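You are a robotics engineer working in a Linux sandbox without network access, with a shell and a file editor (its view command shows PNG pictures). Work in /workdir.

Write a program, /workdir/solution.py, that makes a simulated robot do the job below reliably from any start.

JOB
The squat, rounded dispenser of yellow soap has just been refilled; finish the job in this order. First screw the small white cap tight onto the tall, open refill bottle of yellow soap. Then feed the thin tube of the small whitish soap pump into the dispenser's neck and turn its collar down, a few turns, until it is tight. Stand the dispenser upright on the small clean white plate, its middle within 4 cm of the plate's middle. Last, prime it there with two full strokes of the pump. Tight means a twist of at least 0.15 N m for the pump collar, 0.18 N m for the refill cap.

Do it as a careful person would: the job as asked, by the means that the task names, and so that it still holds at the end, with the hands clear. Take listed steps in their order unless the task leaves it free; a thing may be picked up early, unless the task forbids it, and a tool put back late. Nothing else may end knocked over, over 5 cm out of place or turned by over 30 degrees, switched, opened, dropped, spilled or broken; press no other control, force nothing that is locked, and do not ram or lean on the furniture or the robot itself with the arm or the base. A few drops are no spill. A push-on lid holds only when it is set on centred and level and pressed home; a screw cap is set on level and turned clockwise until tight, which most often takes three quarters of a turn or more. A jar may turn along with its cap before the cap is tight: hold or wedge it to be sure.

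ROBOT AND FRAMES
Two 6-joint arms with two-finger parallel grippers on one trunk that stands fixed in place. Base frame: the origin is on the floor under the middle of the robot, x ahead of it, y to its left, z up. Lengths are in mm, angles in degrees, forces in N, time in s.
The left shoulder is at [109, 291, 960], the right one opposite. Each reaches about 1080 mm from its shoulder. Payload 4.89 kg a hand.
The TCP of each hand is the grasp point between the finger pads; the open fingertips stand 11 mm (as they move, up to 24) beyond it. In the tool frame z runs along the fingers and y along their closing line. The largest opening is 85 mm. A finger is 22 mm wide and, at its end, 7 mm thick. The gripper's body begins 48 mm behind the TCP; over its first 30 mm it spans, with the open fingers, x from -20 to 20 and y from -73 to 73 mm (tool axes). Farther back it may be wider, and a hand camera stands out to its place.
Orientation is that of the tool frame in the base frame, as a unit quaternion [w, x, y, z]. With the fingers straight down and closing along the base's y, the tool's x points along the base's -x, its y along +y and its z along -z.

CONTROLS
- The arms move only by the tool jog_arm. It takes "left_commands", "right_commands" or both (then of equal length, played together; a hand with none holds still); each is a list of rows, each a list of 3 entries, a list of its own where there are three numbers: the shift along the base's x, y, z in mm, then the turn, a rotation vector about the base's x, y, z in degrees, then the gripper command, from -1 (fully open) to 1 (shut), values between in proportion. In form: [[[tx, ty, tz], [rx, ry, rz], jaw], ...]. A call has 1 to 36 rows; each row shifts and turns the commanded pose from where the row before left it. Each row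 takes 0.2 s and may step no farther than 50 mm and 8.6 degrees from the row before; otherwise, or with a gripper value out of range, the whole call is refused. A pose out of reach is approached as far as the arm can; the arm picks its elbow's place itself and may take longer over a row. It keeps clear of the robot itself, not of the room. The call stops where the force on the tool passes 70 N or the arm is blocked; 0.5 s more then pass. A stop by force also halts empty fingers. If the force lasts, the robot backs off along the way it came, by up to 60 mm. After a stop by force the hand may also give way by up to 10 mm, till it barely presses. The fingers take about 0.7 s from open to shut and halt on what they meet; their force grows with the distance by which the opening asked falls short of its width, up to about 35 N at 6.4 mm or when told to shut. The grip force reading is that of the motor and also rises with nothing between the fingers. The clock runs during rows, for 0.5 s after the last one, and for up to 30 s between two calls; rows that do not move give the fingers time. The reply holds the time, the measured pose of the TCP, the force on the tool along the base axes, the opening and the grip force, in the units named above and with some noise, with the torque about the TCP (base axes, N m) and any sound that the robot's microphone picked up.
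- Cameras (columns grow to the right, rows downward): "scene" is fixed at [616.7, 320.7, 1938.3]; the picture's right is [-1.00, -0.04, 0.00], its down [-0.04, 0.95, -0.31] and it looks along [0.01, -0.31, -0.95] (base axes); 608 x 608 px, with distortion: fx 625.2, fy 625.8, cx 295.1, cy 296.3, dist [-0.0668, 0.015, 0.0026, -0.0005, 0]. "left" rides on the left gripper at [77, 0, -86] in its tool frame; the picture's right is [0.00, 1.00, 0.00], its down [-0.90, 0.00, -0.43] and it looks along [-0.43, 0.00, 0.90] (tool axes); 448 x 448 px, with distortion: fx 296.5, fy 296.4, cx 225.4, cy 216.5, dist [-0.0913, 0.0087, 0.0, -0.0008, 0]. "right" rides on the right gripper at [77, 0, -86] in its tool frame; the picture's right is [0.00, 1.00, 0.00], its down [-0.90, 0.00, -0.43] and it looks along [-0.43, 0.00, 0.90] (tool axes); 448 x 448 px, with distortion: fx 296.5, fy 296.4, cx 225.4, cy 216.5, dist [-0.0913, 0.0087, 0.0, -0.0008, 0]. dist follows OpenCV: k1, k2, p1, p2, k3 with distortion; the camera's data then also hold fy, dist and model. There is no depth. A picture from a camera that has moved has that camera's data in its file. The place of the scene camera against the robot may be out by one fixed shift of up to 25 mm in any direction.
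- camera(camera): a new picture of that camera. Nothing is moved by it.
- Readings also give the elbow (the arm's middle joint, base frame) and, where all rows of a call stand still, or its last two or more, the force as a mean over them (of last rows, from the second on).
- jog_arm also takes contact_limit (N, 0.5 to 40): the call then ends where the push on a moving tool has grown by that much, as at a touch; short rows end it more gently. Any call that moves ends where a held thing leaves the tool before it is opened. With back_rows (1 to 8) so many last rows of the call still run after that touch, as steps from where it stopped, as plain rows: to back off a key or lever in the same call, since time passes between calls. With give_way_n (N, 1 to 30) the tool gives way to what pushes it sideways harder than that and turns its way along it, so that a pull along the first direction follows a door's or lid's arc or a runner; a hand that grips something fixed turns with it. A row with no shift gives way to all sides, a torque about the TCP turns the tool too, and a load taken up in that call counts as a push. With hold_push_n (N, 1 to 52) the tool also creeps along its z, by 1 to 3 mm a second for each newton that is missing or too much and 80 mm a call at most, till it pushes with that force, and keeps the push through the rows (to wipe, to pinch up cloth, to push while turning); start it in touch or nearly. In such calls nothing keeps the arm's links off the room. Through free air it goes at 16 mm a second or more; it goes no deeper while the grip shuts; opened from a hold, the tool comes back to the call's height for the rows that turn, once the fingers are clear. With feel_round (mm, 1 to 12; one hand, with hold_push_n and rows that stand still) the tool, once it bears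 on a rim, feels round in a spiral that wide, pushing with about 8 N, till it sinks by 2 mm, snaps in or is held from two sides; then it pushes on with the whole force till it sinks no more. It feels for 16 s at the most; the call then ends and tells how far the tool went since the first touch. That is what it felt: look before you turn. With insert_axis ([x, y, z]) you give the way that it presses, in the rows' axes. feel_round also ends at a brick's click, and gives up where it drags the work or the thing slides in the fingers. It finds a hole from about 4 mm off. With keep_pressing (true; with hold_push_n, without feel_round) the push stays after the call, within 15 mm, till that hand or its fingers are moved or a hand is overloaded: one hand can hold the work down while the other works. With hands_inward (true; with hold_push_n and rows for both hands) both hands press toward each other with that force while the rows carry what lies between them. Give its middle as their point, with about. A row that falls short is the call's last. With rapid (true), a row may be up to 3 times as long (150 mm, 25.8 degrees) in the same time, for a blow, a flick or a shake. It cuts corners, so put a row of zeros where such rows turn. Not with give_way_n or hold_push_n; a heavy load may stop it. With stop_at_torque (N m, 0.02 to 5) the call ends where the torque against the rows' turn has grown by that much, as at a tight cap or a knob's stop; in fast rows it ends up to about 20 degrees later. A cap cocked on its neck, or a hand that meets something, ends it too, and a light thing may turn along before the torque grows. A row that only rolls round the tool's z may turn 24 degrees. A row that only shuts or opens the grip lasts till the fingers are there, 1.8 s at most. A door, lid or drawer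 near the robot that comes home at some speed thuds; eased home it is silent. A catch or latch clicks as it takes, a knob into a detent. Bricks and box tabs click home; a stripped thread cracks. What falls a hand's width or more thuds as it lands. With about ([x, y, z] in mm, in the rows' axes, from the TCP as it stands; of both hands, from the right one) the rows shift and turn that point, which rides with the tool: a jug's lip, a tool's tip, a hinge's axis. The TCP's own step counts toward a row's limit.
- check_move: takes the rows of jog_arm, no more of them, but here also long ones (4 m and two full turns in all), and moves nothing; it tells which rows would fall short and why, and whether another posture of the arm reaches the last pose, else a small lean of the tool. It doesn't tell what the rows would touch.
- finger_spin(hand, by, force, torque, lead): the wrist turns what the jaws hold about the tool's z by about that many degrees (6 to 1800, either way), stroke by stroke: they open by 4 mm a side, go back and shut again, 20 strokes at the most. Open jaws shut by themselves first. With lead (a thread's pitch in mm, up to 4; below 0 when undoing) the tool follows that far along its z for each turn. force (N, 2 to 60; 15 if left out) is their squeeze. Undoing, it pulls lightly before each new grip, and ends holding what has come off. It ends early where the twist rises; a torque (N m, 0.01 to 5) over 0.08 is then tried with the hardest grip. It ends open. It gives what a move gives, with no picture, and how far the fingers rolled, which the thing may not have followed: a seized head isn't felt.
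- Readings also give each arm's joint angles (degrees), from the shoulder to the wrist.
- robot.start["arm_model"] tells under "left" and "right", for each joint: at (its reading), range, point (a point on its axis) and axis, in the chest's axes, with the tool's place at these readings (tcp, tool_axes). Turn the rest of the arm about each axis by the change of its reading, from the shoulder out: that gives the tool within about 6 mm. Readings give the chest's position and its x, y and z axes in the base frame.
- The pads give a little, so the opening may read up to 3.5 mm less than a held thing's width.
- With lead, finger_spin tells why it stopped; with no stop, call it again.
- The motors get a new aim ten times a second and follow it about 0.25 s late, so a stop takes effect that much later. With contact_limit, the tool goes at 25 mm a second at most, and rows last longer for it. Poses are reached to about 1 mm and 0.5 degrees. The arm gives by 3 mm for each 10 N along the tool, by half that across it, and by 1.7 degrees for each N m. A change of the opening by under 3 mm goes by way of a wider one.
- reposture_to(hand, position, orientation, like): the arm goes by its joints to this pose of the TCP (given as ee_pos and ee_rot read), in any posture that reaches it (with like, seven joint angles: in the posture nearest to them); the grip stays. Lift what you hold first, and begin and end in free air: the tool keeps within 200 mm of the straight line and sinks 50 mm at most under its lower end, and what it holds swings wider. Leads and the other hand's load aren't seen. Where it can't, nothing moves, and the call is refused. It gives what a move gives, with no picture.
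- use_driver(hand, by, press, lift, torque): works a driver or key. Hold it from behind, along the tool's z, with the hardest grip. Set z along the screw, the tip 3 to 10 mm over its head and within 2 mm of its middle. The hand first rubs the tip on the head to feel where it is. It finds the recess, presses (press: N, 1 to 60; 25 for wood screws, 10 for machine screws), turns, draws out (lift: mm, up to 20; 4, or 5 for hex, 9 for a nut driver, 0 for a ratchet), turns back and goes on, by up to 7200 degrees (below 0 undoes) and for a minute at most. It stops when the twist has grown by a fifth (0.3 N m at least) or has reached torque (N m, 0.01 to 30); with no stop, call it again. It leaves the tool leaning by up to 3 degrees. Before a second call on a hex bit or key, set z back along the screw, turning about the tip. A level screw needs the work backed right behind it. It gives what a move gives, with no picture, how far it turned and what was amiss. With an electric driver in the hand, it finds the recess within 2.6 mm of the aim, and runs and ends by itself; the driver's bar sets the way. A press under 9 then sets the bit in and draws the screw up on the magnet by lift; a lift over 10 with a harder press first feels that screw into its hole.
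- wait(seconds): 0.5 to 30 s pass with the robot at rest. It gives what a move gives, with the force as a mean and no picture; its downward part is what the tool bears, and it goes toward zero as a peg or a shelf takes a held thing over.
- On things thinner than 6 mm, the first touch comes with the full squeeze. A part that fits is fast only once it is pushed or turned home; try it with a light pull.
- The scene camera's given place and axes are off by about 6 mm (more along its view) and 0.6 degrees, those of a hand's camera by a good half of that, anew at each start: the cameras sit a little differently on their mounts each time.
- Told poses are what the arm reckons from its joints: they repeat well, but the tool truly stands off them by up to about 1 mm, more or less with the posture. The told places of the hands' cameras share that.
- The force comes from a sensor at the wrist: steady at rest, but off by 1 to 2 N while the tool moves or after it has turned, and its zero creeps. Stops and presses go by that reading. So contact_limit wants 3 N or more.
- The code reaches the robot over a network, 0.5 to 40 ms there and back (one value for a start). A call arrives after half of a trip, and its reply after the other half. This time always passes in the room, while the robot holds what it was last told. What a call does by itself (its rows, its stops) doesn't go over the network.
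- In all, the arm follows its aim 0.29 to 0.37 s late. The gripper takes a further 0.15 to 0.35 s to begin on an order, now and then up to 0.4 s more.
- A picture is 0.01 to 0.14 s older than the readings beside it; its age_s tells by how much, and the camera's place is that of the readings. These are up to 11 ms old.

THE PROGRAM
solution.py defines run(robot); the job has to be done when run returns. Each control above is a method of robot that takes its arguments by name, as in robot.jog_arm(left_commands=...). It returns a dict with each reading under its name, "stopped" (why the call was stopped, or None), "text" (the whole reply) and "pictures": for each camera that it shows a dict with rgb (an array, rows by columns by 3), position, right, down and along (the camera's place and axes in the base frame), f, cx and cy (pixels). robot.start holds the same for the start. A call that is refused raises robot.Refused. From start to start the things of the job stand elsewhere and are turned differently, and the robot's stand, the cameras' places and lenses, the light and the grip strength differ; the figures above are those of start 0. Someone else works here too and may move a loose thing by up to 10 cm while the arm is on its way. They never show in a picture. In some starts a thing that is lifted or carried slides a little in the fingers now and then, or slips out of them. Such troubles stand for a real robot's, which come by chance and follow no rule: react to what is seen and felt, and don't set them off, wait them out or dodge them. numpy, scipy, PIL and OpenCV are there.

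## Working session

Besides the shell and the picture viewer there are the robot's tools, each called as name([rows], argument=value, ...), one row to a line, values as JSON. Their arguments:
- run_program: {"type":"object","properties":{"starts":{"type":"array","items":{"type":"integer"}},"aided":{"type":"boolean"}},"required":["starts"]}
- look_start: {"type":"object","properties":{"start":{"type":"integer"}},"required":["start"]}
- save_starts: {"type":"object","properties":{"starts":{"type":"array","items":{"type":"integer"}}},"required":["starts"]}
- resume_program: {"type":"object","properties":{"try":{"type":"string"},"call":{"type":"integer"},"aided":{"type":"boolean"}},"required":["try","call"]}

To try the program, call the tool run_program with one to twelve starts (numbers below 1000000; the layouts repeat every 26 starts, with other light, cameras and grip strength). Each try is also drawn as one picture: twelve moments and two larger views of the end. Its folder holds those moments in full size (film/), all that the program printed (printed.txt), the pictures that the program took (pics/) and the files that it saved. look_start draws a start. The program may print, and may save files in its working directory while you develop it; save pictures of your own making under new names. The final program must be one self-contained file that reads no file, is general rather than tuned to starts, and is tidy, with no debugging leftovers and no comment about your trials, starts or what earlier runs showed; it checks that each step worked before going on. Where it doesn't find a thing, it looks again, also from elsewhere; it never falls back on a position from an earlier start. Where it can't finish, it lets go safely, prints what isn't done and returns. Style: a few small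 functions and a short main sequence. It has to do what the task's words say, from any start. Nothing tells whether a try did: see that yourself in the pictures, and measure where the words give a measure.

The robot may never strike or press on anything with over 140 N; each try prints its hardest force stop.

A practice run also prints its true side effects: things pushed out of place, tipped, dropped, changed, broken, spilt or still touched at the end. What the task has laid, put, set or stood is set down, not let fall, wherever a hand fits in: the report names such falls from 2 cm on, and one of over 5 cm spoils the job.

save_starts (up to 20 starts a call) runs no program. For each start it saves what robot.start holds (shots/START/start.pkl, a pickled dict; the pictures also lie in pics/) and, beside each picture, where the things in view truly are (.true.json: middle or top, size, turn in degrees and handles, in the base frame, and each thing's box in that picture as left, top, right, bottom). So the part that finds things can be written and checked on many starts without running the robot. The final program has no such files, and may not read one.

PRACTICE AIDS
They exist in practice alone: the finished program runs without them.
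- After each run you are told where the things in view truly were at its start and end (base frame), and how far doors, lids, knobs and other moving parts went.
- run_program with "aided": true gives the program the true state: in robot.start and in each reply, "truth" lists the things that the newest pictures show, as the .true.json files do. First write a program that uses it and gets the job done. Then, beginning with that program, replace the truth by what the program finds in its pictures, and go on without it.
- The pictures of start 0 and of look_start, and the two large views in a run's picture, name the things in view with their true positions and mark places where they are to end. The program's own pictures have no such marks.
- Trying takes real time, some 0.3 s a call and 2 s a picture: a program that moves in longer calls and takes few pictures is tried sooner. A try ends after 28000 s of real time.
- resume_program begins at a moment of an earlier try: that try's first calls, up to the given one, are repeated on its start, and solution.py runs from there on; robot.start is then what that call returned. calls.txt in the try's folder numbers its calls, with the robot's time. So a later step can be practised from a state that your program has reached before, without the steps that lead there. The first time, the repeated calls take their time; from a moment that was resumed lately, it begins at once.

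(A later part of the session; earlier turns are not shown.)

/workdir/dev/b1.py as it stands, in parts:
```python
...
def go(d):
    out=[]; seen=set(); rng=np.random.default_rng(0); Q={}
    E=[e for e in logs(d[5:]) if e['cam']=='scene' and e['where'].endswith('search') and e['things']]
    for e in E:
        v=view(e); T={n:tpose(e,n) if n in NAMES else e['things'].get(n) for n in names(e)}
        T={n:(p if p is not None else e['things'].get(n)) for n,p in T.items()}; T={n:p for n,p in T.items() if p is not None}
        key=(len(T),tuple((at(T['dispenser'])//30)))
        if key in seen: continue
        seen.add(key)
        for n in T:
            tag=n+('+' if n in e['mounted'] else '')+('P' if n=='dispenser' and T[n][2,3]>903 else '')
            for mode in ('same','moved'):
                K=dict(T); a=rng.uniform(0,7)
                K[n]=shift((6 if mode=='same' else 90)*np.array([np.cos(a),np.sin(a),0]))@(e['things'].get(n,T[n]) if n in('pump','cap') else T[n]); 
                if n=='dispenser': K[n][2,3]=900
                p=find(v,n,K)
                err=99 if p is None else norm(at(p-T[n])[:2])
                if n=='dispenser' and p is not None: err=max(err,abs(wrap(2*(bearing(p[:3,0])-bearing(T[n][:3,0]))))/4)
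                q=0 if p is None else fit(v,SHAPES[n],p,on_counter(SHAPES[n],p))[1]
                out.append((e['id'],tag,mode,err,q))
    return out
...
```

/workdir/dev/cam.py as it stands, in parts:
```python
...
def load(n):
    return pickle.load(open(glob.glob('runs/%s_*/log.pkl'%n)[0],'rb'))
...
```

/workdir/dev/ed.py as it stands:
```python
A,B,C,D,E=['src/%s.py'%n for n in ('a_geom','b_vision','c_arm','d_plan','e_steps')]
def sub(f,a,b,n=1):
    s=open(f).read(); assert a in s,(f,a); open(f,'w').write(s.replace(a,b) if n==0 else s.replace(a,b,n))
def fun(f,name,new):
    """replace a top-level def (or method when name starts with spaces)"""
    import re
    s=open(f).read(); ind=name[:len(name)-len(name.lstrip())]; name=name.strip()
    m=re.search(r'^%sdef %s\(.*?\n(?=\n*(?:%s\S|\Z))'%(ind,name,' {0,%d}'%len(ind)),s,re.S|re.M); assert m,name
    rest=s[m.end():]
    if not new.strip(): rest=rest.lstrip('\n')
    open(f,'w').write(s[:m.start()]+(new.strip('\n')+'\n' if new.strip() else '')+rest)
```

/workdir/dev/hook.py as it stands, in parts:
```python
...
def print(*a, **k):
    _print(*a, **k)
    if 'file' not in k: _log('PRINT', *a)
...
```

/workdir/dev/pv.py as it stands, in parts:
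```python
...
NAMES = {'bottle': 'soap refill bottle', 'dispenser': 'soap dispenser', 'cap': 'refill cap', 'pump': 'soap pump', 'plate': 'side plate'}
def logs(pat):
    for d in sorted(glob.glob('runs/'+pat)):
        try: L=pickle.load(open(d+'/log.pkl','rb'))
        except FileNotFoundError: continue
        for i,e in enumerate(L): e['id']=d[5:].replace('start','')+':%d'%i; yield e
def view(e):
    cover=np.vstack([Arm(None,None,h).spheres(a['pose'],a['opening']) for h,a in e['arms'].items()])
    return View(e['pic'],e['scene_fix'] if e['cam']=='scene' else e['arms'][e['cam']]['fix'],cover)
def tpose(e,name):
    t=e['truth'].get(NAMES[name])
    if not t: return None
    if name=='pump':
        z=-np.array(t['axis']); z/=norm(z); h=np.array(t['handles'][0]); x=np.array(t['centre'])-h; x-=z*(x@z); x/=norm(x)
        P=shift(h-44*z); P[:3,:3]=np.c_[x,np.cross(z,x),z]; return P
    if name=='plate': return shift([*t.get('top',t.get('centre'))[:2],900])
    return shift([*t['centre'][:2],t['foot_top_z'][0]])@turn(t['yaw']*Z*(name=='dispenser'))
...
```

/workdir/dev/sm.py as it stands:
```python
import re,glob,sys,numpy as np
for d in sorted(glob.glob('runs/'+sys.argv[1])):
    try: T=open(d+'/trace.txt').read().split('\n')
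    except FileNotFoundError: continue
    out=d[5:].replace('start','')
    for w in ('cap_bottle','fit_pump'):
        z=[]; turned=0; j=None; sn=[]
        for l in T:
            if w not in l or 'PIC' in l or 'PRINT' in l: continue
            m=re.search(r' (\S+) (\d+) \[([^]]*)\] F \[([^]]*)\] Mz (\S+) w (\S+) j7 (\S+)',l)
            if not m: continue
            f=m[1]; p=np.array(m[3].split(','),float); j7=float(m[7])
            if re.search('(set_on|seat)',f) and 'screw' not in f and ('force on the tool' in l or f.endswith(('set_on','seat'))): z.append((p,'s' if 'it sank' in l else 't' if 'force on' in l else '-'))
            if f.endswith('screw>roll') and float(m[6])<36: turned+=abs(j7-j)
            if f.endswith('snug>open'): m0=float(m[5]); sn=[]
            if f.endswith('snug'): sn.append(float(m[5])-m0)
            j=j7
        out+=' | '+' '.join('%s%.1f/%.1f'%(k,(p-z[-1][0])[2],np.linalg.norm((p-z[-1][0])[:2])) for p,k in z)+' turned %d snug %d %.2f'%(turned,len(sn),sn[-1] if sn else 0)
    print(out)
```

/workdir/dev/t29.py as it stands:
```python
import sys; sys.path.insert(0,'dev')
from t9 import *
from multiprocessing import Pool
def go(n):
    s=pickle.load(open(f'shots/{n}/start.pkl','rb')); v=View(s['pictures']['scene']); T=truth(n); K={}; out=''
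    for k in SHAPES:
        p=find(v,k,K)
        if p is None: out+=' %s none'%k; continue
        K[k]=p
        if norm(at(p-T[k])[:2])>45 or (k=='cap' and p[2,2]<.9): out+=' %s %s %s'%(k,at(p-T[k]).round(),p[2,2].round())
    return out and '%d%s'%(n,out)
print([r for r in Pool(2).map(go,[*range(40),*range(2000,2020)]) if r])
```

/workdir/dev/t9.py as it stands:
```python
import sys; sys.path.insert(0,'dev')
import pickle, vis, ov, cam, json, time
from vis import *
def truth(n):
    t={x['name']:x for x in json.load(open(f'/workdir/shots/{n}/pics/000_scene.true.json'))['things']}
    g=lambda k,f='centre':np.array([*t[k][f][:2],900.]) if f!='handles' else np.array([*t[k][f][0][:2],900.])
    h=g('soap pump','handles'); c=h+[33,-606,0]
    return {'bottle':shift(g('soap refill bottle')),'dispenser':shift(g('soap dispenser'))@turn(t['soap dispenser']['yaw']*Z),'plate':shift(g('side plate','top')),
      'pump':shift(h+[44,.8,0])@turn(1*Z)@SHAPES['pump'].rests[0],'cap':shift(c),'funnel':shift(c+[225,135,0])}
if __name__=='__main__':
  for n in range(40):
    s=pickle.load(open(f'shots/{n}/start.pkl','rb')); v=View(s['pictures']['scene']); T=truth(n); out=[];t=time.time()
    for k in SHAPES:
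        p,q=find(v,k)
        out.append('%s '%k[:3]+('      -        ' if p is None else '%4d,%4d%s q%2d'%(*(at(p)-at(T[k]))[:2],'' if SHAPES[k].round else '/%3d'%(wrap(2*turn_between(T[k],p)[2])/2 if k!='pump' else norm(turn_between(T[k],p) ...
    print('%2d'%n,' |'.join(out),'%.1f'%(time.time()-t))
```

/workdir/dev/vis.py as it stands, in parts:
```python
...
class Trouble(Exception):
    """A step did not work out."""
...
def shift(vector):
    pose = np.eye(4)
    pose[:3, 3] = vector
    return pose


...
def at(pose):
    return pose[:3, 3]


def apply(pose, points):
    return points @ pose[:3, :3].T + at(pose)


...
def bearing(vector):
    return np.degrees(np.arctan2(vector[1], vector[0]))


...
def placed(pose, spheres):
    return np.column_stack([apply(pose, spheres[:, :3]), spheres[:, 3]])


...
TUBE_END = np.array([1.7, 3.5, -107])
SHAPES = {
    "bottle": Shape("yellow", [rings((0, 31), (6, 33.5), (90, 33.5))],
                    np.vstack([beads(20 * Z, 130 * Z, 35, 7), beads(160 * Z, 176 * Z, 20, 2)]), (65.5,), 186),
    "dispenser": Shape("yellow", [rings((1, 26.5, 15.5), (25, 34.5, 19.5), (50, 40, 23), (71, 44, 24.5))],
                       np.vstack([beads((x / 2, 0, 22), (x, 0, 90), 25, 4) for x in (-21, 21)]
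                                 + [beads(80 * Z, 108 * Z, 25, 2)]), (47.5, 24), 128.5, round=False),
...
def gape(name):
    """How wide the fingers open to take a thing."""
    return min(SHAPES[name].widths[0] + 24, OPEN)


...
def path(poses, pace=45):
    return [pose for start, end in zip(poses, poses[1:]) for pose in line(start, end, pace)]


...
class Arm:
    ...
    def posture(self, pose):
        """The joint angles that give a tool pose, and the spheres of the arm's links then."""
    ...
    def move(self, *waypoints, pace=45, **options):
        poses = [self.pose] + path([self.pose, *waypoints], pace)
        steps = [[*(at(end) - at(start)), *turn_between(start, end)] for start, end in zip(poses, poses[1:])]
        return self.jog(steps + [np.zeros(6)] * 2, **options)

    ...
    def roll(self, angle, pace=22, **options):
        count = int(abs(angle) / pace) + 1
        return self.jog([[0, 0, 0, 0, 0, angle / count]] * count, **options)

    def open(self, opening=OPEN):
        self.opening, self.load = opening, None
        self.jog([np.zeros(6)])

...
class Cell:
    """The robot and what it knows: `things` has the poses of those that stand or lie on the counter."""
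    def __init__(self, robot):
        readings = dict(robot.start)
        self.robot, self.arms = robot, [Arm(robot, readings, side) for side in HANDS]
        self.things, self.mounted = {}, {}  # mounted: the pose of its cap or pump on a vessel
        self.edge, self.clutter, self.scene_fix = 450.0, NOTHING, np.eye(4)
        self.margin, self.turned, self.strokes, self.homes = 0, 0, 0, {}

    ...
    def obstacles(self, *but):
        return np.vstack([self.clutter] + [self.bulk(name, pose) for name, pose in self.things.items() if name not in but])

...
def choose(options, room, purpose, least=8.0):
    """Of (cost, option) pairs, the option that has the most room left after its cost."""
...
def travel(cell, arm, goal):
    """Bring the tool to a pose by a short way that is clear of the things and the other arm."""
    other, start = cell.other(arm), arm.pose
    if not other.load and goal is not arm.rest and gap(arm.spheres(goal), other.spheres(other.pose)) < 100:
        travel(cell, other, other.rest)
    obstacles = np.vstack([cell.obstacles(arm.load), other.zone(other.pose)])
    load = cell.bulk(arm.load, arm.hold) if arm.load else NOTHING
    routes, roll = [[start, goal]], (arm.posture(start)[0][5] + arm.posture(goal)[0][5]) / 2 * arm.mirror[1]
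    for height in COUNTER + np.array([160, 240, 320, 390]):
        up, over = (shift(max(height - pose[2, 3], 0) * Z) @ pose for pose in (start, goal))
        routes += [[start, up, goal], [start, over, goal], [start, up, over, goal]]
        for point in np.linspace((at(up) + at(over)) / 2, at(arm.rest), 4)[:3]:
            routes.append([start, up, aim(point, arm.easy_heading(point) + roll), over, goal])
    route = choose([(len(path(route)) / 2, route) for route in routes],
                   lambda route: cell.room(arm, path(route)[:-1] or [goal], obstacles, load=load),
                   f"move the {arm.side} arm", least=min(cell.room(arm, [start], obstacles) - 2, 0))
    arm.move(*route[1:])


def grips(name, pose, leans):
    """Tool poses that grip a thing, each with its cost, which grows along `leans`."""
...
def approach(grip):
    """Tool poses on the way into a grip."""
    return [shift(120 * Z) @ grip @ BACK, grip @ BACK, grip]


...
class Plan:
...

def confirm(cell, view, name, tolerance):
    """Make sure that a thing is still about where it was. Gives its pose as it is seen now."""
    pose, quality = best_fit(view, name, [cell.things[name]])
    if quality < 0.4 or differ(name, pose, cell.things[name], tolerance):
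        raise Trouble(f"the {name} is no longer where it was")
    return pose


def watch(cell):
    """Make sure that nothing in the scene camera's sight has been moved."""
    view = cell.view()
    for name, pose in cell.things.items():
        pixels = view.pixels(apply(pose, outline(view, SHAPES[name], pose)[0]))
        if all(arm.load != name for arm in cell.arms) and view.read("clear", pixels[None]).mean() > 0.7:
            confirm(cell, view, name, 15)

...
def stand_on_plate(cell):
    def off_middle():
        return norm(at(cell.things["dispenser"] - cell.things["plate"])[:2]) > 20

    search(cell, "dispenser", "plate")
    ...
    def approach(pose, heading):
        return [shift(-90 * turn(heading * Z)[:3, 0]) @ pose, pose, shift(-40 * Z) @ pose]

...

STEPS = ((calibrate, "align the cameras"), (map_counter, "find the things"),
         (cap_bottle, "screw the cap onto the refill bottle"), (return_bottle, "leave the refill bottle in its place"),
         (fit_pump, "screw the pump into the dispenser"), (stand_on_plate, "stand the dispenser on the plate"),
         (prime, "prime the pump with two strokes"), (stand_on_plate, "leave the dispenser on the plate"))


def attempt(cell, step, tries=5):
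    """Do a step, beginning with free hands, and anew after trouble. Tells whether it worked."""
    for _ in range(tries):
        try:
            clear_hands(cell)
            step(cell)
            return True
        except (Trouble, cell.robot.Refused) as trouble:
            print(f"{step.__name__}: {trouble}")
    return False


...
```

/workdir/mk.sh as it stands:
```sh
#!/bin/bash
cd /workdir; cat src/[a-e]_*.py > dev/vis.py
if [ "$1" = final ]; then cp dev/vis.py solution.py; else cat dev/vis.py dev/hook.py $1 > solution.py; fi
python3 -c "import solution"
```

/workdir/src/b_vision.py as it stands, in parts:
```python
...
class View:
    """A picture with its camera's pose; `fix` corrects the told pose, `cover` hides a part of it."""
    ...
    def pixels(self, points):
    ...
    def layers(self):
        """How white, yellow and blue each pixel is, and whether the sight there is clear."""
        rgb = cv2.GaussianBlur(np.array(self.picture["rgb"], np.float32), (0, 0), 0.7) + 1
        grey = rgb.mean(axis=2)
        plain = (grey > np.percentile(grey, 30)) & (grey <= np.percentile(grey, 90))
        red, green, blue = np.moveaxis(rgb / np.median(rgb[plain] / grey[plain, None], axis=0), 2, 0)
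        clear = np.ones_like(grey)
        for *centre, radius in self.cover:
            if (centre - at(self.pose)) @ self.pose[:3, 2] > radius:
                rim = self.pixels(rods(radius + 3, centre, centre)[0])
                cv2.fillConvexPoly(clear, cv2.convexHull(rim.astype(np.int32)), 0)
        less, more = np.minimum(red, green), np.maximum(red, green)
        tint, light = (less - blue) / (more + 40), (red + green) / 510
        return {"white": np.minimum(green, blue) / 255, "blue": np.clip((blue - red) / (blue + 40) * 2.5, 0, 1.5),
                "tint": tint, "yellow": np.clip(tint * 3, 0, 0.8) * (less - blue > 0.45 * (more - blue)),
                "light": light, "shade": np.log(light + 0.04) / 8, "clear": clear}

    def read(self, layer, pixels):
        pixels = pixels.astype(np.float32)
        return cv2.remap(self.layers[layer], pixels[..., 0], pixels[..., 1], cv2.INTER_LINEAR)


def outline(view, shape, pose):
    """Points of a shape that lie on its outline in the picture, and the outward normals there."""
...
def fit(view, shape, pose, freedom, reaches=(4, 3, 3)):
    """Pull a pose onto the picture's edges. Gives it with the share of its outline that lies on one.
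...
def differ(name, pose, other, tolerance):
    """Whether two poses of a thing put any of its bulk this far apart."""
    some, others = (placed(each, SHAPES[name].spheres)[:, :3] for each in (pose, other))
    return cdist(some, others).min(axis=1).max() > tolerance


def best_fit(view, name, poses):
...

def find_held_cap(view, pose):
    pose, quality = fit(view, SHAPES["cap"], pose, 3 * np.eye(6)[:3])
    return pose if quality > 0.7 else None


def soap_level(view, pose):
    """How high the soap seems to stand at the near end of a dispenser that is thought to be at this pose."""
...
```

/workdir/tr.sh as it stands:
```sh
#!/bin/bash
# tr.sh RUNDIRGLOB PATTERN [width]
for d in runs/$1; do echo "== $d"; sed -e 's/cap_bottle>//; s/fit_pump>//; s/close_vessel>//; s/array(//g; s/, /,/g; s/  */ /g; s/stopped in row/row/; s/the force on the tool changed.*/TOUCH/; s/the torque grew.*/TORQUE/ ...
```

View /workdir/v/a.png

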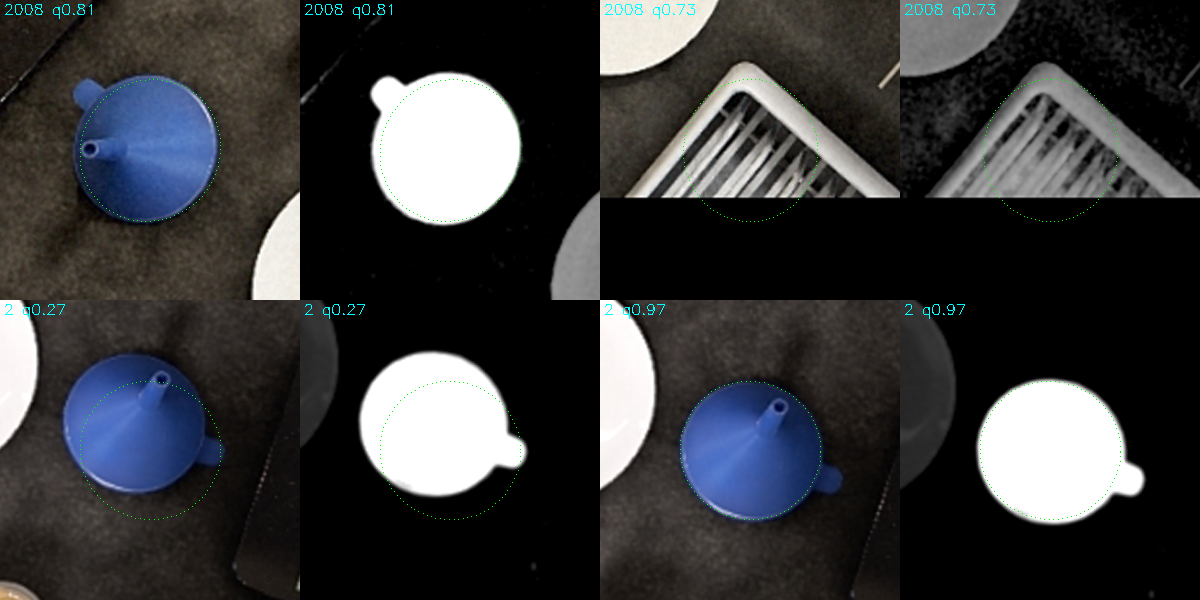

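```bash
cd /workdir && python3 - <<'EOF'
import sys; sys.path.insert(0,'dev')
from ed import *
sub(B,'np.clip((blue - red) / (blue + 40) * 2.5, 0, 1.5)','np.clip((blue - red) / (blue + 40) * 2.5 - 0.4, 0, 1)')
EOF
./mk.sh; python3 dev/t29.py
cat > dev/b2.py <<'EOF'
# confirm benchmark: false alarms and missed moves
import sys; sys.path.insert(0,'dev')
from pv import *
from multiprocessing import Pool
cv2.setNumThreads(1)
def go(d):
    out=[]; rng=np.random.default_rng(0)
    for e in logs(d[5:]):
        last=e['where'].split('>')[-1]
        if last not in ('watch','take','prime'): continue
        v=view(e)
        if last=='watch':
            N=[n for n,p in e['things'].items() if all(a['load']!=n for a in e['arms'].values()) and v.read('clear',v.pixels(apply(p,outline(v,SHAPES[n],p)[0]))[None]).mean()>.7]
        elif last=='prime': N=['dispenser']
        else:
            tip=at(e['arms'][e['cam']]['pose']@shift(90*Z)); N=[min(e['things'],key=lambda n:norm((at(e['things'][n])-tip)[:2])+100*(n=='plate'))]
        for n in N:
            for size in (0,30,70):
                a=rng.uniform(0,7); K=shift(size*np.array([np.cos(a),np.sin(a),0]))@e['things'][n]
                p,q=best_fit(v,n,[K]); s,o=(placed(x,SHAPES[n].spheres)[:,:3] for x in (p,K)); dist=cdist(s,o).min(axis=1).max()
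                T=tpose(e,n) if n in NAMES else None
                out.append((e['id'],last+' '+n+'+'*(n in e['mounted']),size,q,dist,0 if T is None else norm(at(p-T)[:2])))
    return out
if __name__=='__main__':
    R=sum(Pool(2).map(go,sorted(glob.glob('runs/'+sys.argv[1])),1),[]); QT=float(sys.argv[2])
    for tag in sorted({r[1] for r in R}):
        tol=15 if 'watch' in tag else 12; S=[r for r in R if r[1]==tag and r[2]==0]
        print('%-17s n=%3d qmin/5/50 %s dmax %.0f err %s missed30/70 %s'%(tag,len(S),np.percentile([100*r[3] for r in S],(0,5,50)).round(),max(r[4] for r in S),np.percentile([r[5] for r in S],(50,100)),
          [sum(r[3]>=QT and r[4]<=tol for r in R if r[1]==tag and r[2]==k).item() for k in (30,70)]),' '.join(r[0] for r in S if r[3]<QT or r[4]>tol))
EOF
time python3 dev/b2.py '02[01]*' 0.4
```

```text
['2 funnel [25. 40.  0.] 1.0', '12 cap none', '38 cap [12. -7. 16.] 0.0', '2014 cap none']
prime dispenser+  n= 20 qmin/5/50 [85. 85. 98.] dmax 6 err [3.8 7.2] missed30/70 [1, 0] 
take bottle       n= 25 qmin/5/50 [82. 86. 94.] dmax 6 err [3.  6.9] missed30/70 [16, 5] 
take cap          n= 24 qmin/5/50 [ 95.  97. 100.] dmax 2 err [1.2 3.1] missed30/70 [0, 0] 
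take dispenser    n= 35 qmin/5/50 [91. 92. 97.] dmax 4 err [1.2 3.6] missed30/70 [6, 0] 
take dispenser+   n= 25 qmin/5/50 [75. 83. 95.] dmax 6 err [3.4 5.8] missed30/70 [2, 0] 
take pump         n= 23 qmin/5/50 [97. 98. 98.] dmax 2 err [1.5 3. ] missed30/70 [4, 0] 
watch bottle      n= 25 qmin/5/50 [72. 80. 94.] dmax 6 err [1.4 6.5] missed30/70 [2, 1] 
watch bottle+     n=128 qmin/5/50 [71. 76. 95.] dmax 18 err [ 1.5 17.4] missed30/70 [6, 6] 021_1028:27 021_1028:31
watch cap         n= 42 qmin/5/50 [ 84.  93. 100.] dmax 0 err [1.5 2.8] missed30/70 [0, 1] 
watch dispenser   n= 83 qmin/5/50 [64. 71. 90.] dmax 3 err [1.1 3. ] missed30/70 [0, 1] 
watch dispenser+  n= 25 qmin/5/50 [65. 69. 84.] dmax 3 err [1.5 2.8] missed30/70 [1, 0] 
watch funnel      n=183 qmin/5/50 [85. 94. 94.] dmax 1 err [0. 0.] missed30/70 [0, 0] 
watch plate       n=181 qmin/5/50 [ 92.  95. 100.] dmax 1 err [0.9 2.3] missed30/70 [0, 0] 
watch pump        n=113 qmin/5/50 [ 59.  99. 100.] dmax 13 err [1.4 2.3] missed30/70 [13, 0] 
real	0m44.685s
user	1m25.464s
sys	0m2.013s
```

```bash
cd /workdir && python3 dev/b2.py '02[01]*' 0.65 | cut -c1-18,66-
cat > dev/b3.py <<'EOF'
# in-hand benchmark
import sys; sys.path.insert(0,'dev')
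from pv import *
import os
F='dev/inhand.pkl'
if len(sys.argv)>2 or not os.path.exists(F):
    E=[e for pat in ('01[4-9]*','02*','03*') for e in logs(pat) if e['where'].endswith('inspect_load') and e['truth']]; pickle.dump(E,open(F,'wb'))
E=pickle.load(open(F,'rb')); name=sys.argv[1] if len(sys.argv)>1 else 'cap'
def cases(name):
    for e in E:
        a=e['arms'][e['cam']]
        if a['load']!=name or e['id'] in('021_1026:21','021_1026:22'): continue
        P=a['pose']@a['hold']; T=tpose(e,name)
        if T is None or norm(at(T-P))>15: continue
        if name=='cap': T[2,3]=e['truth']['refill cap']['centre'][2]-9
        yield e,View(e['pic'],a['fix']),P,T,a['pose']
if __name__=='__main__':
    rng=np.random.default_rng(0); R=[]
    for e,v,P,T,tool in cases(name):
        for size in (0,4):
            an=rng.uniform(0,7); G=shift(size*tool[:3,:3]@[np.cos(an),0,np.sin(an)])@P
            p=(find_held_cap if name=='cap' else find_held_pump)(v,G); pt=TUBE_END if name=='pump' else 0*Z
            R.append((e['id'],size,None if p is None else norm((apply(p,pt)-apply(T,pt))[:2]),norm((apply(G,pt)-apply(T,pt))[:2])))
    for size in (0,4):
        S=[r for r in R if r[1]==size]; ok=[r for r in S if r[2] is not None]
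        print(size,'found',len(ok),'of',len(S),'err',np.percentile([r[2] for r in ok],(50,90,100)),'prior',np.percentile([r[3] for r in S],(50,90,100)),[r[0] for r in ok if r[2]>4])
        if not size: print(' none:',' '.join(r[0] for r in S if r[2] is None))
EOF
python3 dev/b3.py cap; python3 dev/b3.py pump
```

```text
prime dispenser+  .2] missed30/70 [0, 0] 
take bottle       .9] missed30/70 [0, 0] 
take cap          2 3.1] missed30/70 [0, 0] 
take dispenser    .6] missed30/70 [1, 0] 
take dispenser+   .8] missed30/70 [0, 0] 
take pump         . ] missed30/70 [0, 0] 
watch bottle      .5] missed30/70 [1, 0] 
watch bottle+      17.4] missed30/70 [1, 0] 021_1028:27 021_1028:31
watch cap         5 2.8] missed30/70 [0, 1] 
watch dispenser   . ] missed30/70 [0, 0] 021_1034:13
watch dispenser+  .8] missed30/70 [0, 0] 
watch funnel      ] missed30/70 [0, 0] 
watch plate       9 2.3] missed30/70 [0, 0] 
watch pump        .4 2.3] missed30/70 [0, 0] 020_5:21
0 found 44 of 54 err [1.7 2.9 3.8] prior [1.  1.9 4.8] []
 none: 020_20:18 020_23:18 020_23:19 020_23:20 021_1026:18 021_1026:19 021_1026:20 021_1028:21 021_1028:22 021_1028:23
4 found 38 of 54 err [ 1.7  3.5 10.7] prior [2.9 5.2 8.7] ['020_16:18', '021_1030:18']
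0 found 39 of 59 err [1.3 2.5 3.9] prior [ 1.3  6.3 32. ] []
 none: 014_1:27 019_7:47 019_7:48 019_7:49 020_17:26 020_17:27 020_20:27 020_20:28 020_20:29 020_22:29 020_22:30 020_22:31 020_23:31 020_23:32 020_23:33 021_1031:26 021_1031:27 021_1039:29 021_1039:30 021_1039:31
4 found 39 of 59 err [1.5 2.9 5.6] prior [ 2.9  6.6 32.1] ['014_8:21']
```

```bash
cd /workdir && python3 - <<'EOF'
import sys; sys.path.insert(0,'dev')
from ed import *
fun(B,'best_fit','''
def best_fit(view, name, poses, freedom=on_counter):
    """The best of the fits that begin at the first few of these poses, and its quality."""
    shape, tried = SHAPES[name], []
    for pose in poses:
        if len(tried) < 8 and all(differ(name, pose, other, 7) for other in tried):
            tried.append(pose)
    fits = [fit(view, shape, pose, freedom(shape, pose), reaches)
            for pose in tried for reaches in ((4, 3, 3), (12, 8, 5, 3, 3))]
    return max(fits, key=lambda entry: entry[1], default=(None, 0))
''')
fun(B,'find_held_cap','''
def find_held_cap(view, pose):
    """The pose of a held cap, by its outline; None if that does not show near the expected place."""
    seen, quality = best_fit(view, "cap", [pose], lambda *_: 2 * np.eye(6)[:3])
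    return seen if quality > 0.75 and not differ("cap", seen, pose, 9) else None
''')
fun(E,'confirm','''
def confirm(cell, view, name, tolerance):
    """Make sure that a thing is still about where it was. Gives its pose as it is seen now.

    A place that has been doubted before, and at which the thing was then found anew, is not doubted again.
    """
    known = cell.things[name]
    pose, quality = best_fit(view, name, [known])
    if quality > 0.62 and not differ(name, pose, known, tolerance):
        return pose
    if name in cell.doubted and not differ(name, cell.doubted[name], known, 4):
        return known
    cell.doubted[name] = known
    raise Trouble(f"the {name} may have been moved")
''')
sub(D,'''        self.things, self.mounted = {}, {}  # mounted: the pose of its cap or pump on a vessel
''','''        self.things, self.doubted, self.mounted = {}, {}, {}  # mounted: the pose of its cap or pump on a vessel
''')
sub(D,'''    route = choose([(len(path(route)) / 2, route) for route in routes],
                   lambda route: cell.room(arm, path(route)[:-1] or [goal], obstacles, load=load),
                   f"move the {arm.side} arm", least=min(cell.room(arm, [start], obstacles) - 2, 0))
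    arm.move(*route[1:])
''','''
    def room(route):
        space = cell.room(arm, path(route)[:-1] or [goal], obstacles, load=load)
        return min(space, 5 * space)

    least = min(room([start, start, start]), 0) - 50
    arm.move(*choose([(len(path(route)) / 2, route) for route in routes], room, f"move the {arm.side} arm", least)[1:])
''')
EOF
./mk.sh; python3 dev/b3.py cap; cat dev/fake.py
```

```text
0 found 42 of 54 err [1.7 2.7 3.8] prior [1.  1.9 4.8] []
 none: 020_20:18 020_23:18 020_23:19 020_23:20 020_5:18 021_1026:18 021_1026:19 021_1026:20 021_1028:21 021_1028:22 021_1028:23 021_1029:18
4 found 42 of 54 err [1.6 2.7 3.8] prior [2.9 5.2 8.7] []
import sys; sys.path.insert(0,'dev')
from t9 import *
import traceback
np.set_printoptions(precision=0,suppress=True,linewidth=200)
class Fake:
    class Refused(Exception): pass
    def __init__(s,n,jit=None):
        s.start=pickle.load(open(f'shots/{n}/start.pkl','rb')); s.T=truth(n); s.st=dict(s.start); s.t=0; s.turned=0; s.pics=0; s.log=[]
        s.P={h:Arm(None,s.st,h).pose for h in HANDS}; s.edge=s.T['cap'][0,3]-160; s.top=None
        h=at(s.T['pump'])
        s.clutter=np.array([[h[0]+x,h[1]+y,z,30] for x in range(200,480,32) for y in [*range(-105,300,32),*range(-900,-560,32)] for z in (930,980)],float)
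        if jit is not None:
            rng=np.random.default_rng(jit); k=rng.choice(['cap','pump','bottle','dispenser','plate'])
            if jit>=1000: k='pump' if jit<2000 else 'cap'
            while True:
                P=shift(turn(rng.uniform(0,360)*Z)[:3,0]*rng.uniform(40,100))@turn_about(at(s.T[k]),rng.uniform(-25,25)*Z*(not SHAPES[k].round))@s.T[k]
                if jit>=1000: P=shift(at(s.T['dispenser' if k=='pump' else 'bottle'])+rng.uniform(-170,170,3)*(1,1,0))@turn(rng.uniform(0,360)*Z)@SHAPES[k].rests[rng.integers(len(SHAPES[k].rests))]
                if jit>=2000 and P[2,2]>.9 and jit%3: P=P@turn_about(9*Z,180*X)
                b=placed(P,SHAPES[k].spheres)
                if (b[:,0]-b[:,3]).min()>s.edge and gap(b,np.vstack([s.clutter]+[placed(p,SHAPES[j].spheres) for j,p in s.T.items() if j!=k]))>(10 if jit<1000 else 0): break
            s.T[k]=P; s.log.append('%s %s'%(k,at(P)[:2]))
    def camera(s,camera): s.pics+=1; return {'pictures':{camera:s.start['pictures'][camera]}}
    def jog_arm(s,**k):
        h='left' if 'left_commands' in k else 'right'; rows=k[h+'_commands']; st=None; fr=[f.name for f in traceback.extract_stack()]
        s.t+=.5+.2*len(rows)+(1 if len(rows)==1 else 0)
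        for a,b,j in rows:
            assert norm(a)<=50 and (norm(b)<=8.6 or (norm(a)==0 and norm(b)<=24)),(a,b)
            s.P[h]=shift(a)@turn_about(at(s.P[h]),b)@s.P[h]
        f=sys._getframe(2); arm=s.cell.arms[h=='right']
        if 'close' in fr: s.st[h+'_width']=SHAPES[f.f_locals['name']].widths[0]
        elif not arm.load: s.st[h+'_width']=(1-j)*42.5
        if 'contact_limit' in k: st='force on the tool changed'; s.P[h]=shift((14 if 'carry' in fr else 6)*Z)@s.P[h]; s.top=s.P[h][2,3]
        if arm.load and ('carry' in fr or 'lay_down' in fr): s.T[arm.load]=set_down(s.P[h]@arm.hold,s.T[arm.load]) if arm.load!='cap' else shift(-6*Z)@s.P[h]@arm.hold
        if 'stop_at_torque' in k:
            s.turned-=sum(r[1][2] for r in rows)
            if s.turned>500: st='torque grew'; s.turned=0
        s.st[h+'_moment']=[0,0,.5 if 'snug' in fr and arm.load else 0]
        s.st[h+'_ft_force']=[0,0,max(0,s.top-s.P[h][2,3]) if 'stroke_pump' in fr else 0]
        s.st[h+'_ee_pos']=at(s.P[h]).tolist(); s.st[h+'_ee_rot']=np.roll(Rotation.from_matrix(s.P[h][:3,:3]).as_quat(),1).tolist()
        s.st[h+'_joint angles']=list(arm.posture(s.P[h])[0]); s.st['stopped']=st; s.st['text']=''
        return dict(s.st)
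def go(n,jit=None):
    F=Fake(n,jit)
    vis.find=lambda view,name,known,*a,**k:F.T[name]
    vis.mount_fix=vis.solve_fix=lambda *a:np.eye(4)
    vis.find_held_cap=vis.find_held_pump=lambda v,p:p
    def mc(c): c.edge,c.clutter=F.edge+12,F.clutter; search(c); c.homes={k:truth(n)[k] for k in ('cap','pump')}
    vis.STEPS=((mc,'map'),)+ST[2:]
    vis.confirm=lambda c,v,n,t:F.T[n]; vis.watch=lambda c:None; vis.find_mouth=lambda v,n,p:p; vis.soap_level=lambda *a:73
    def init(c,r): F.cell=c; CI(c,r)
    Cell.__init__=init
    def ca(cell,name,*a):
        p=cell.things[name]; t=F.t; CA(cell,name,*a); q=cell.things[name]; F.log.append('%s%s/%d(%ds)'%(name[:3],(at(q)-at(p))[:2],turn_between(p,q)[2],F.t-t))
    vis.carry=ca
    vis.print=lambda *a:F.log.append('!!'+' '.join(map(str,a)))
    t=time.time(); vis.run(F); return '%s %s sim %d pics %d cpu %.1f %s'%(n,jit,F.t,F.pics,time.time()-t,' '.join(dict.fromkeys(F.log)))
ST=vis.STEPS; CI=Cell.__init__; CA=vis.carry
if __name__=='__main__':
    from multiprocessing import Pool
    jobs=[(n,None) for n in range(26)] if len(sys.argv)<2 else [(j%26,j) for j in range(int(sys.argv[1]),int(sys.argv[2]))]
    for r in Pool(2).starmap(go,jobs): print(r[:300])
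```

```bash
cd /workdir && python3 - <<'EOF'
import sys; sys.path.insert(0,'dev')
from ed import *
sub(D,'least = min(room([start, start, start]), 0) - 50','least = min(room([start] * 3), 0) - 20')
EOF
./mk.sh; cat > dev/t42.py <<'EOF'
import sys; sys.path.insert(0,'dev')
from pv import *
def mkcell(e):
    st={}
    for h,a in e['arms'].items():
        st[h+'_ee_pos']=at(a['pose']); st[h+'_ee_rot']=np.roll(Rotation.from_matrix(a['pose'][:3,:3]).as_quat(),1)
    class R: start=st
    c=Cell(R); c.things=dict(e['things']); c.mounted=dict(e['mounted']); c.edge=e['edge']; c.clutter=e['clutter']; return c
if __name__=='__main__':
  s=pickle.load(open('shots/0/start.pkl','rb')); print([j['range'] for j in s['arm_model']['left']['joints']] if 'joints' in s['arm_model']['left'] else s['arm_model']['left'].keys())
  for e in logs('021_start1033'):
    if 'stand_on_plate' in e['where'] and e['cam']=='scene' and 'cross' not in e['where']:
        c=mkcell(e); P=c.things['dispenser']; print(e['id'],e['where'],at(P),bearing(P[:3,0]))
        for arm in c.arms:
            print([(round(c.room(arm,approach(g),c.obstacles('dispenser'),gape('dispenser')),1),[arm.posture(x)[0].round().astype(int).tolist() for x in approach(g)[:2]]) for _,g in grips('dispenser',P,(65,58)) if g[0,2]>0])
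        if e['id'].endswith('29'): break
EOF
python3 dev/t42.py; ./tr.sh '021_start1033' 'stand_on' 150 | head -12
```

```text
dict_keys(['at', 'range', 'point', 'axis', 'slides', 'tcp', 'tool_axes'])
021_1033:27 stand_on_plate>search [535.7   1.9 900. ] -177.21701155516672
[(np.float64(27.3), [[-51, 9, 117, 177, 137, 30], [-51, 22, 123, 196, 137, 30]]), (np.float64(44.6), [[-49, 5, 113, 162, 132, 34], [-49, 16, 121, 182, 132, 34]])]
[(np.float64(27.3), [[-49, 7, 120, 182, 131, 24], [-49, 21, 126, 202, 131, 24]]), (np.float64(44.6), [[-47, 3, 116, 168, 127, 28], [-47, 15, 124, 188, 127, 28]])]
021_1033:28 stand_on_plate>carry>take>watch [535.5   1.8 900. ] -177.54781321271554
[(np.float64(27.3), [[-51, 8, 117, 177, 137, 30], [-51, 22, 123, 197, 137, 30]]), (np.float64(44.6), [[-49, 5, 113, 163, 132, 34], [-49, 16, 122, 182, 132, 34]])]
[(np.float64(27.3), [[-49, 7, 119, 182, 132, 24], [-49, 21, 126, 202, 132, 24]]), (np.float64(44.6), [[-48, 3, 116, 167, 127, 28], [-48, 15, 124, 187, 127, 28]])]
021_1033:34 stand_on_plate>carry>search [849.2 121.1 900. ] 179.74527689073176
[(np.float64(23.6), [[-18, 24, 97, 185, 106, 8], [-18, 35, 102, 201, 106, 8]]), (np.float64(37.4), [[-17, 22, 93, 172, 104, 9], [-17, 31, 100, 188, 104, 9]])]
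[(np.float64(-25.5), [[-38, 44, 65, 167, 124, 18], [-38, 51, 70, 180, 124, 18]]), (np.float64(-17.0), [[-37, 42, 60, 154, 121, 22], [-37, 48, 68, 168, 121, 22]])]
021_1033:35 prime>stand_on_plate>search [853.  123.3 906. ] -178.07203002559518
[(np.float64(24.8), [[-19, 25, 95, 184, 109, 9], [-19, 35, 101, 199, 109, 9]]), (np.float64(39.6), [[-18, 23, 91, 170, 107, 11], [-18, 32, 98, 186, 107, 11]])]
[(np.float64(-29.0), [[-37, 43, 65, 168, 121, 16], [-37, 50, 71, 181, 121, 16]]), (np.float64(-17.5), [[-36, 42, 60, 155, 118, 20], [-36, 47, 68, 169, 118, 20]])]
021_1033:37 stand_on_plate>search [853.1 123.4 906. ] -178.2169736234209
[(np.float64(24.7), [[-19, 25, 95, 184, 108, 9], [-19, 35, 101, 199, 108, 9]]), (np.float64(39.6), [[-18, 23, 91, 170, 107, 11], [-18, 31, 98, 186, 107, 11]])]
[(np.float64(-28.8), [[-37, 43, 65, 168, 121, 16], [-37, 50, 71, 181, 121, 16]]), (np.float64(-17.5), [[-36, 42, 60, 155, 118, 20], [-36, 48, 68, 169, 118, 20]])]
021_1033:38 stand_on_plate>search [1052.4  105.6  900. ] 113.11722439711531
[(-inf, [[6, 67, 16, 114, 30, -55], [6, 67, 32, 131, 30, -55]]), (-inf, [[5, 71, 0, 97, 36, -59], [5, 67, 26, 119, 36, -59]])]
[(-inf, [[-36, 74, 0, 48, 152, 119], [-36, 80, 0, 54, 152, 119]]), (-inf, [[-35, 72, 0, 54, 146, 112], [-35, 78, 0, 60, 146, 112]])]
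== runs/021_start1033
 240.4 PIC 27 scene stand_on_plate>search
 244.0 l stand_on_plate>carry>take>travel>move 13 [452.2,-1.7,1130.0] F [-4.5,4.1,1.7] Mz -0.39 w 71.0 j7 30.1 
 244.0 PIC 28 scene stand_on_plate>carry>take>watch
 246.0 l stand_on_plate>carry>take>move 6 [452.6,-1.8,1011.1] F [-3.7,4.6,1.3] Mz -0.44 w 71.0 j7 29.4 
 246.0 PIC 29 left stand_on_plate>carry>take
 248.6 l stand_on_plate>carry>take>move 9 [524.9,1.1,977.0] F [-4.8,4.3,1.1] Mz -0.42 w 71.0 j7 24.6 
 250.7 l stand_on_plate>carry>take>close 1 [524.8,1.0,977.0] F [-4.6,4.3,1.2] Mz -0.42 w 47.7 j7 24.6 
 253.2 l stand_on_plate>carry>move 9 [524.9,1.1,1009.7] F [-3.7,4.0,-0.9] Mz -0.38 w 47.7 j7 24.6 dispenser err [0.4 0.4 0.7] [-177.0,0] 
 256.4 l stand_on_plate>carry>cross_rim>move 13 [703.6,70.1,1012.2] F [-4.3,4.8,-1.1] Mz -0.46 w 47.7 j7 12.2 dispenser err [0.8 0.4 0.3] [-178.0,0] 
 256.4 PIC 30 scene stand_on_plate>carry>cross_rim>watch
 256.4 PIC 31 left stand_on_plate>carry>cross_rim
```

```bash
cd /workdir && sed -i 's/if key in seen: continue/if key in seen and e is not E[-1]: continue/' dev/b1.py && python3 dev/b1.py '02[01]*' | grep 'P '; python3 - <<'EOF'
import sys; sys.path.insert(0,'dev')
from ed import *
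s=open(E).read(); i=s.index('STEPS = ('); j=s.index('def attempt')
s=s[:i]+'''STEPS = ((calibrate, "align the cameras"),
         (map_counter, "find the things"),
         (cap_bottle, "screw the cap onto the refill bottle"),
         (fit_pump, "screw the pump into the dispenser"),
         (stand_on_plate, "stand the dispenser on the plate"),
         (prime, "prime the pump with two strokes"),
         (return_bottle, "leave the refill bottle in its place"),
         (stand_on_plate, "leave the dispenser on the plate"))


'''+s[j:]
open(E,'w').write(s.replace('tries=5','tries=7'))
EOF
./mk.sh; python3 dev/fake.py | grep -E 'bot|!!'; python3 dev/fake.py 100 204 | grep '!!'
```

```text
dispenser+P  same  n=42 err50/95 [3.3 5.3] qmin/5/50 [69. 73. 89.] 020_18:40=12 021_1025:37=8 021_1025:40=10 021_1027:40=7 021_1030:34=6 021_1030:38=7 021_1032:40=15 021_1033:38=6
dispenser+P  moved n=42 err50/95 [3.4 5.5] qmin/5/50 [70. 74. 89.] 020_18:40=12 021_1025:37=8 021_1025:40=15 021_1027:40=22 021_1030:38=7 021_1032:40=15 021_1033:38=6
14 None sim 297 pics 26 cpu 2.1 bot[-40.   0.]/0(24s) dis[ 227. -106.]/-27(31s) bot[40.  0.]/0(25s)
0 130 sim 90 pics 21 cpu 32.3 dispenser [759. 283.] !!fit_pump: there is no room to turn the pump !!Not done: screw the pump into the dispenser; stand the dispenser on the plate; prime the pump with two strokes; leave the refill bottle in its place; leave the dispenser on the plate
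5 135 sim 88 pics 21 cpu 44.4 bottle [638. -82.] !!fit_pump: there is no room to hold the dispenser !!Not done: screw the pump into the dispenser; stand the dispenser on the plate; prime the pump with two strokes; leave the refill bottle in its place; leave the dispenser on the plate
```

```bash
cd /workdir && python3 - <<'EOF'
import sys; sys.path.insert(0,'dev')
from ed import *
sub(E,'[:2]) > 20\n','[:2]) > 30\n')
EOF
./mk.sh; ./tr.sh '021_start1029' 'PRINT|find pump|pick_up>(move|take>close)|inspect_load>' 230 | sed -n '8,30p'; ./tr.sh '020_start1' 'PRINT|find pump|pick_up>(move|take>close)|inspect_load>' 230 | sed -n '11,15p'; python3 dev/sm.py '021*'
```

```text
 139.5 find pump ([689.6,307.8,914. ]),-178,'q1.00') err [-1.4 0.9 0. ] {'axis': [1.0,0.02,0.0],'now': -0.0}
 139.5 find pump ([689.6,307.8,914. ]),-178,'q1.00') err [-1.4 0.9 0. ] {'axis': [1.0,0.02,0.0],'now': -0.0}
 164.3 find pump ([689.6,307.8,914. ]),-178,'q1.00') err [-1.4 0.9 0. ] {'axis': [1.0,0.02,0.0],'now': -0.0}
 188.6 l set_on>pick_up>take>close 1 [669.6,307.4,927.3] F [0.6,0.7,0.2] Mz 0.0 w 27.6 j7 -0.5 
 190.5 l set_on>pick_up>move 6 [635.7,306.5,999.4] F [0.9,0.4,-0.3] Mz -0.03 w 0.0 j7 -0.6 pump err [20.4 9.5 71. ] [[0.99,0.08,0.07],-0.0] 
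 190.5 PRINT fit_pump: the pump has slipped
 191.2 PRINT fit_pump: the left arm: row 1 (left hand): the held thing left the tool; the commanded pose is now the measured one
 201.2 find pump ([636.3,298.2,914. ]),-175,'q1.00') err [-1.7 0.7 0. ] {'axis': [1.0,0.08,0.0],'now': -0.0}
 201.2 find pump ([636.3,298.2,914. ]),-175,'q1.00') err [-1.7 0.7 0. ] {'axis': [1.0,0.08,0.0],'now': -0.0}
 226.0 l set_on>pick_up>take>close 1 [617.1,296.3,927.3] F [0.2,0.2,0.4] Mz 0.0 w 27.6 j7 3.7 
 228.1 l set_on>pick_up>move 7 [584.1,293.6,1000.2] F [0.2,1.0,-0.4] Mz -0.06 w 27.6 j7 4.0 pump err [-0.1 -0.3 -0.1] [[1.0,0.08,0.0],-0.0] 
 231.8 l set_on>inspect_load>travel>move 15 [667.1,104.2,1173.9] F [-2.0,-2.7,-3.7] Mz 0.0 w 27.6 j7 29.3 pump err [ 0.1 -0.6 0.9] [[0.0,0.01,-1.0],-0.0] 
 175.3 l set_on>pick_up>take>close 1 [721.5,306.1,927.8] F [-0.2,-0.1,2.6] Mz -0.01 w 27.5 j7 -0.5 
 177.5 l set_on>pick_up>move 6 [688.7,305.9,1000.6] F [-0.1,-0.2,2.1] Mz -0.02 w 0.0 j7 -0.6 pump err [18.6 42.9 72.8] [[0.97,-0.24,0.0],-0.0] row 6 (left hand): the held thing left the tool; the commanded pose is now the measured
 177.5 PRINT fit_pump: the pump has slipped
 187.6 find pump ([691.2,262.8,914. ]),166,'q1.00') err [ 0.5 -0.7 0. ] {'axis': [0.97,-0.24,0.0],'now': -0.0}
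 187.6 find pump ([691.2,262.8,914. ]),166,'q1.00') err [ 0.5 -0.6 0. ] {'axis': [0.97,-0.24,0.0],'now': -0.0}
021_1025 | t0.0/0.0 turned 449 snug 5 0.53 | t0.0/0.0 turned 538 snug 5 0.62
021_1026 | t0.0/0.0 turned 0 snug 0 0.00 |  turned 0 snug 0 0.00
021_1027 | t0.0/0.0 turned 449 snug 4 0.64 | t0.0/0.0 turned 540 snug 5 0.52
021_1028 | t0.0/0.0 turned 446 snug 5 0.47 |  turned 0 snug 0 0.00
021_1029 | t0.0/0.0 turned 447 snug 5 0.57 | t0.0/0.0 turned 543 snug 6 0.51
021_1030 | t0.0/0.0 turned 448 snug 4 0.65 | t0.0/0.0 turned 462 snug 4 0.50
021_1031 | t0.0/0.0 turned 448 snug 4 0.75 | t0.0/0.0 turned 534 snug 5 0.44
021_1032 | t0.0/0.0 turned 449 snug 4 0.54 | t0.0/0.0 turned 543 snug 4 0.53
021_1033 | t0.0/0.0 turned 448 snug 4 0.67 | t0.0/0.0 turned 533 snug 6 0.62
021_1034 | t0.0/0.0 turned 452 snug 3 0.64 |  turned 0 snug 0 0.00
021_1035 | t0.0/0.0 turned 451 snug 3 0.60 | t0.0/0.0 turned 542 snug 3 0.67
021_1039 | t0.0/0.0 turned 446 snug 8 0.48 | t0.0/0.0 turned 557 snug 2 0.84
```

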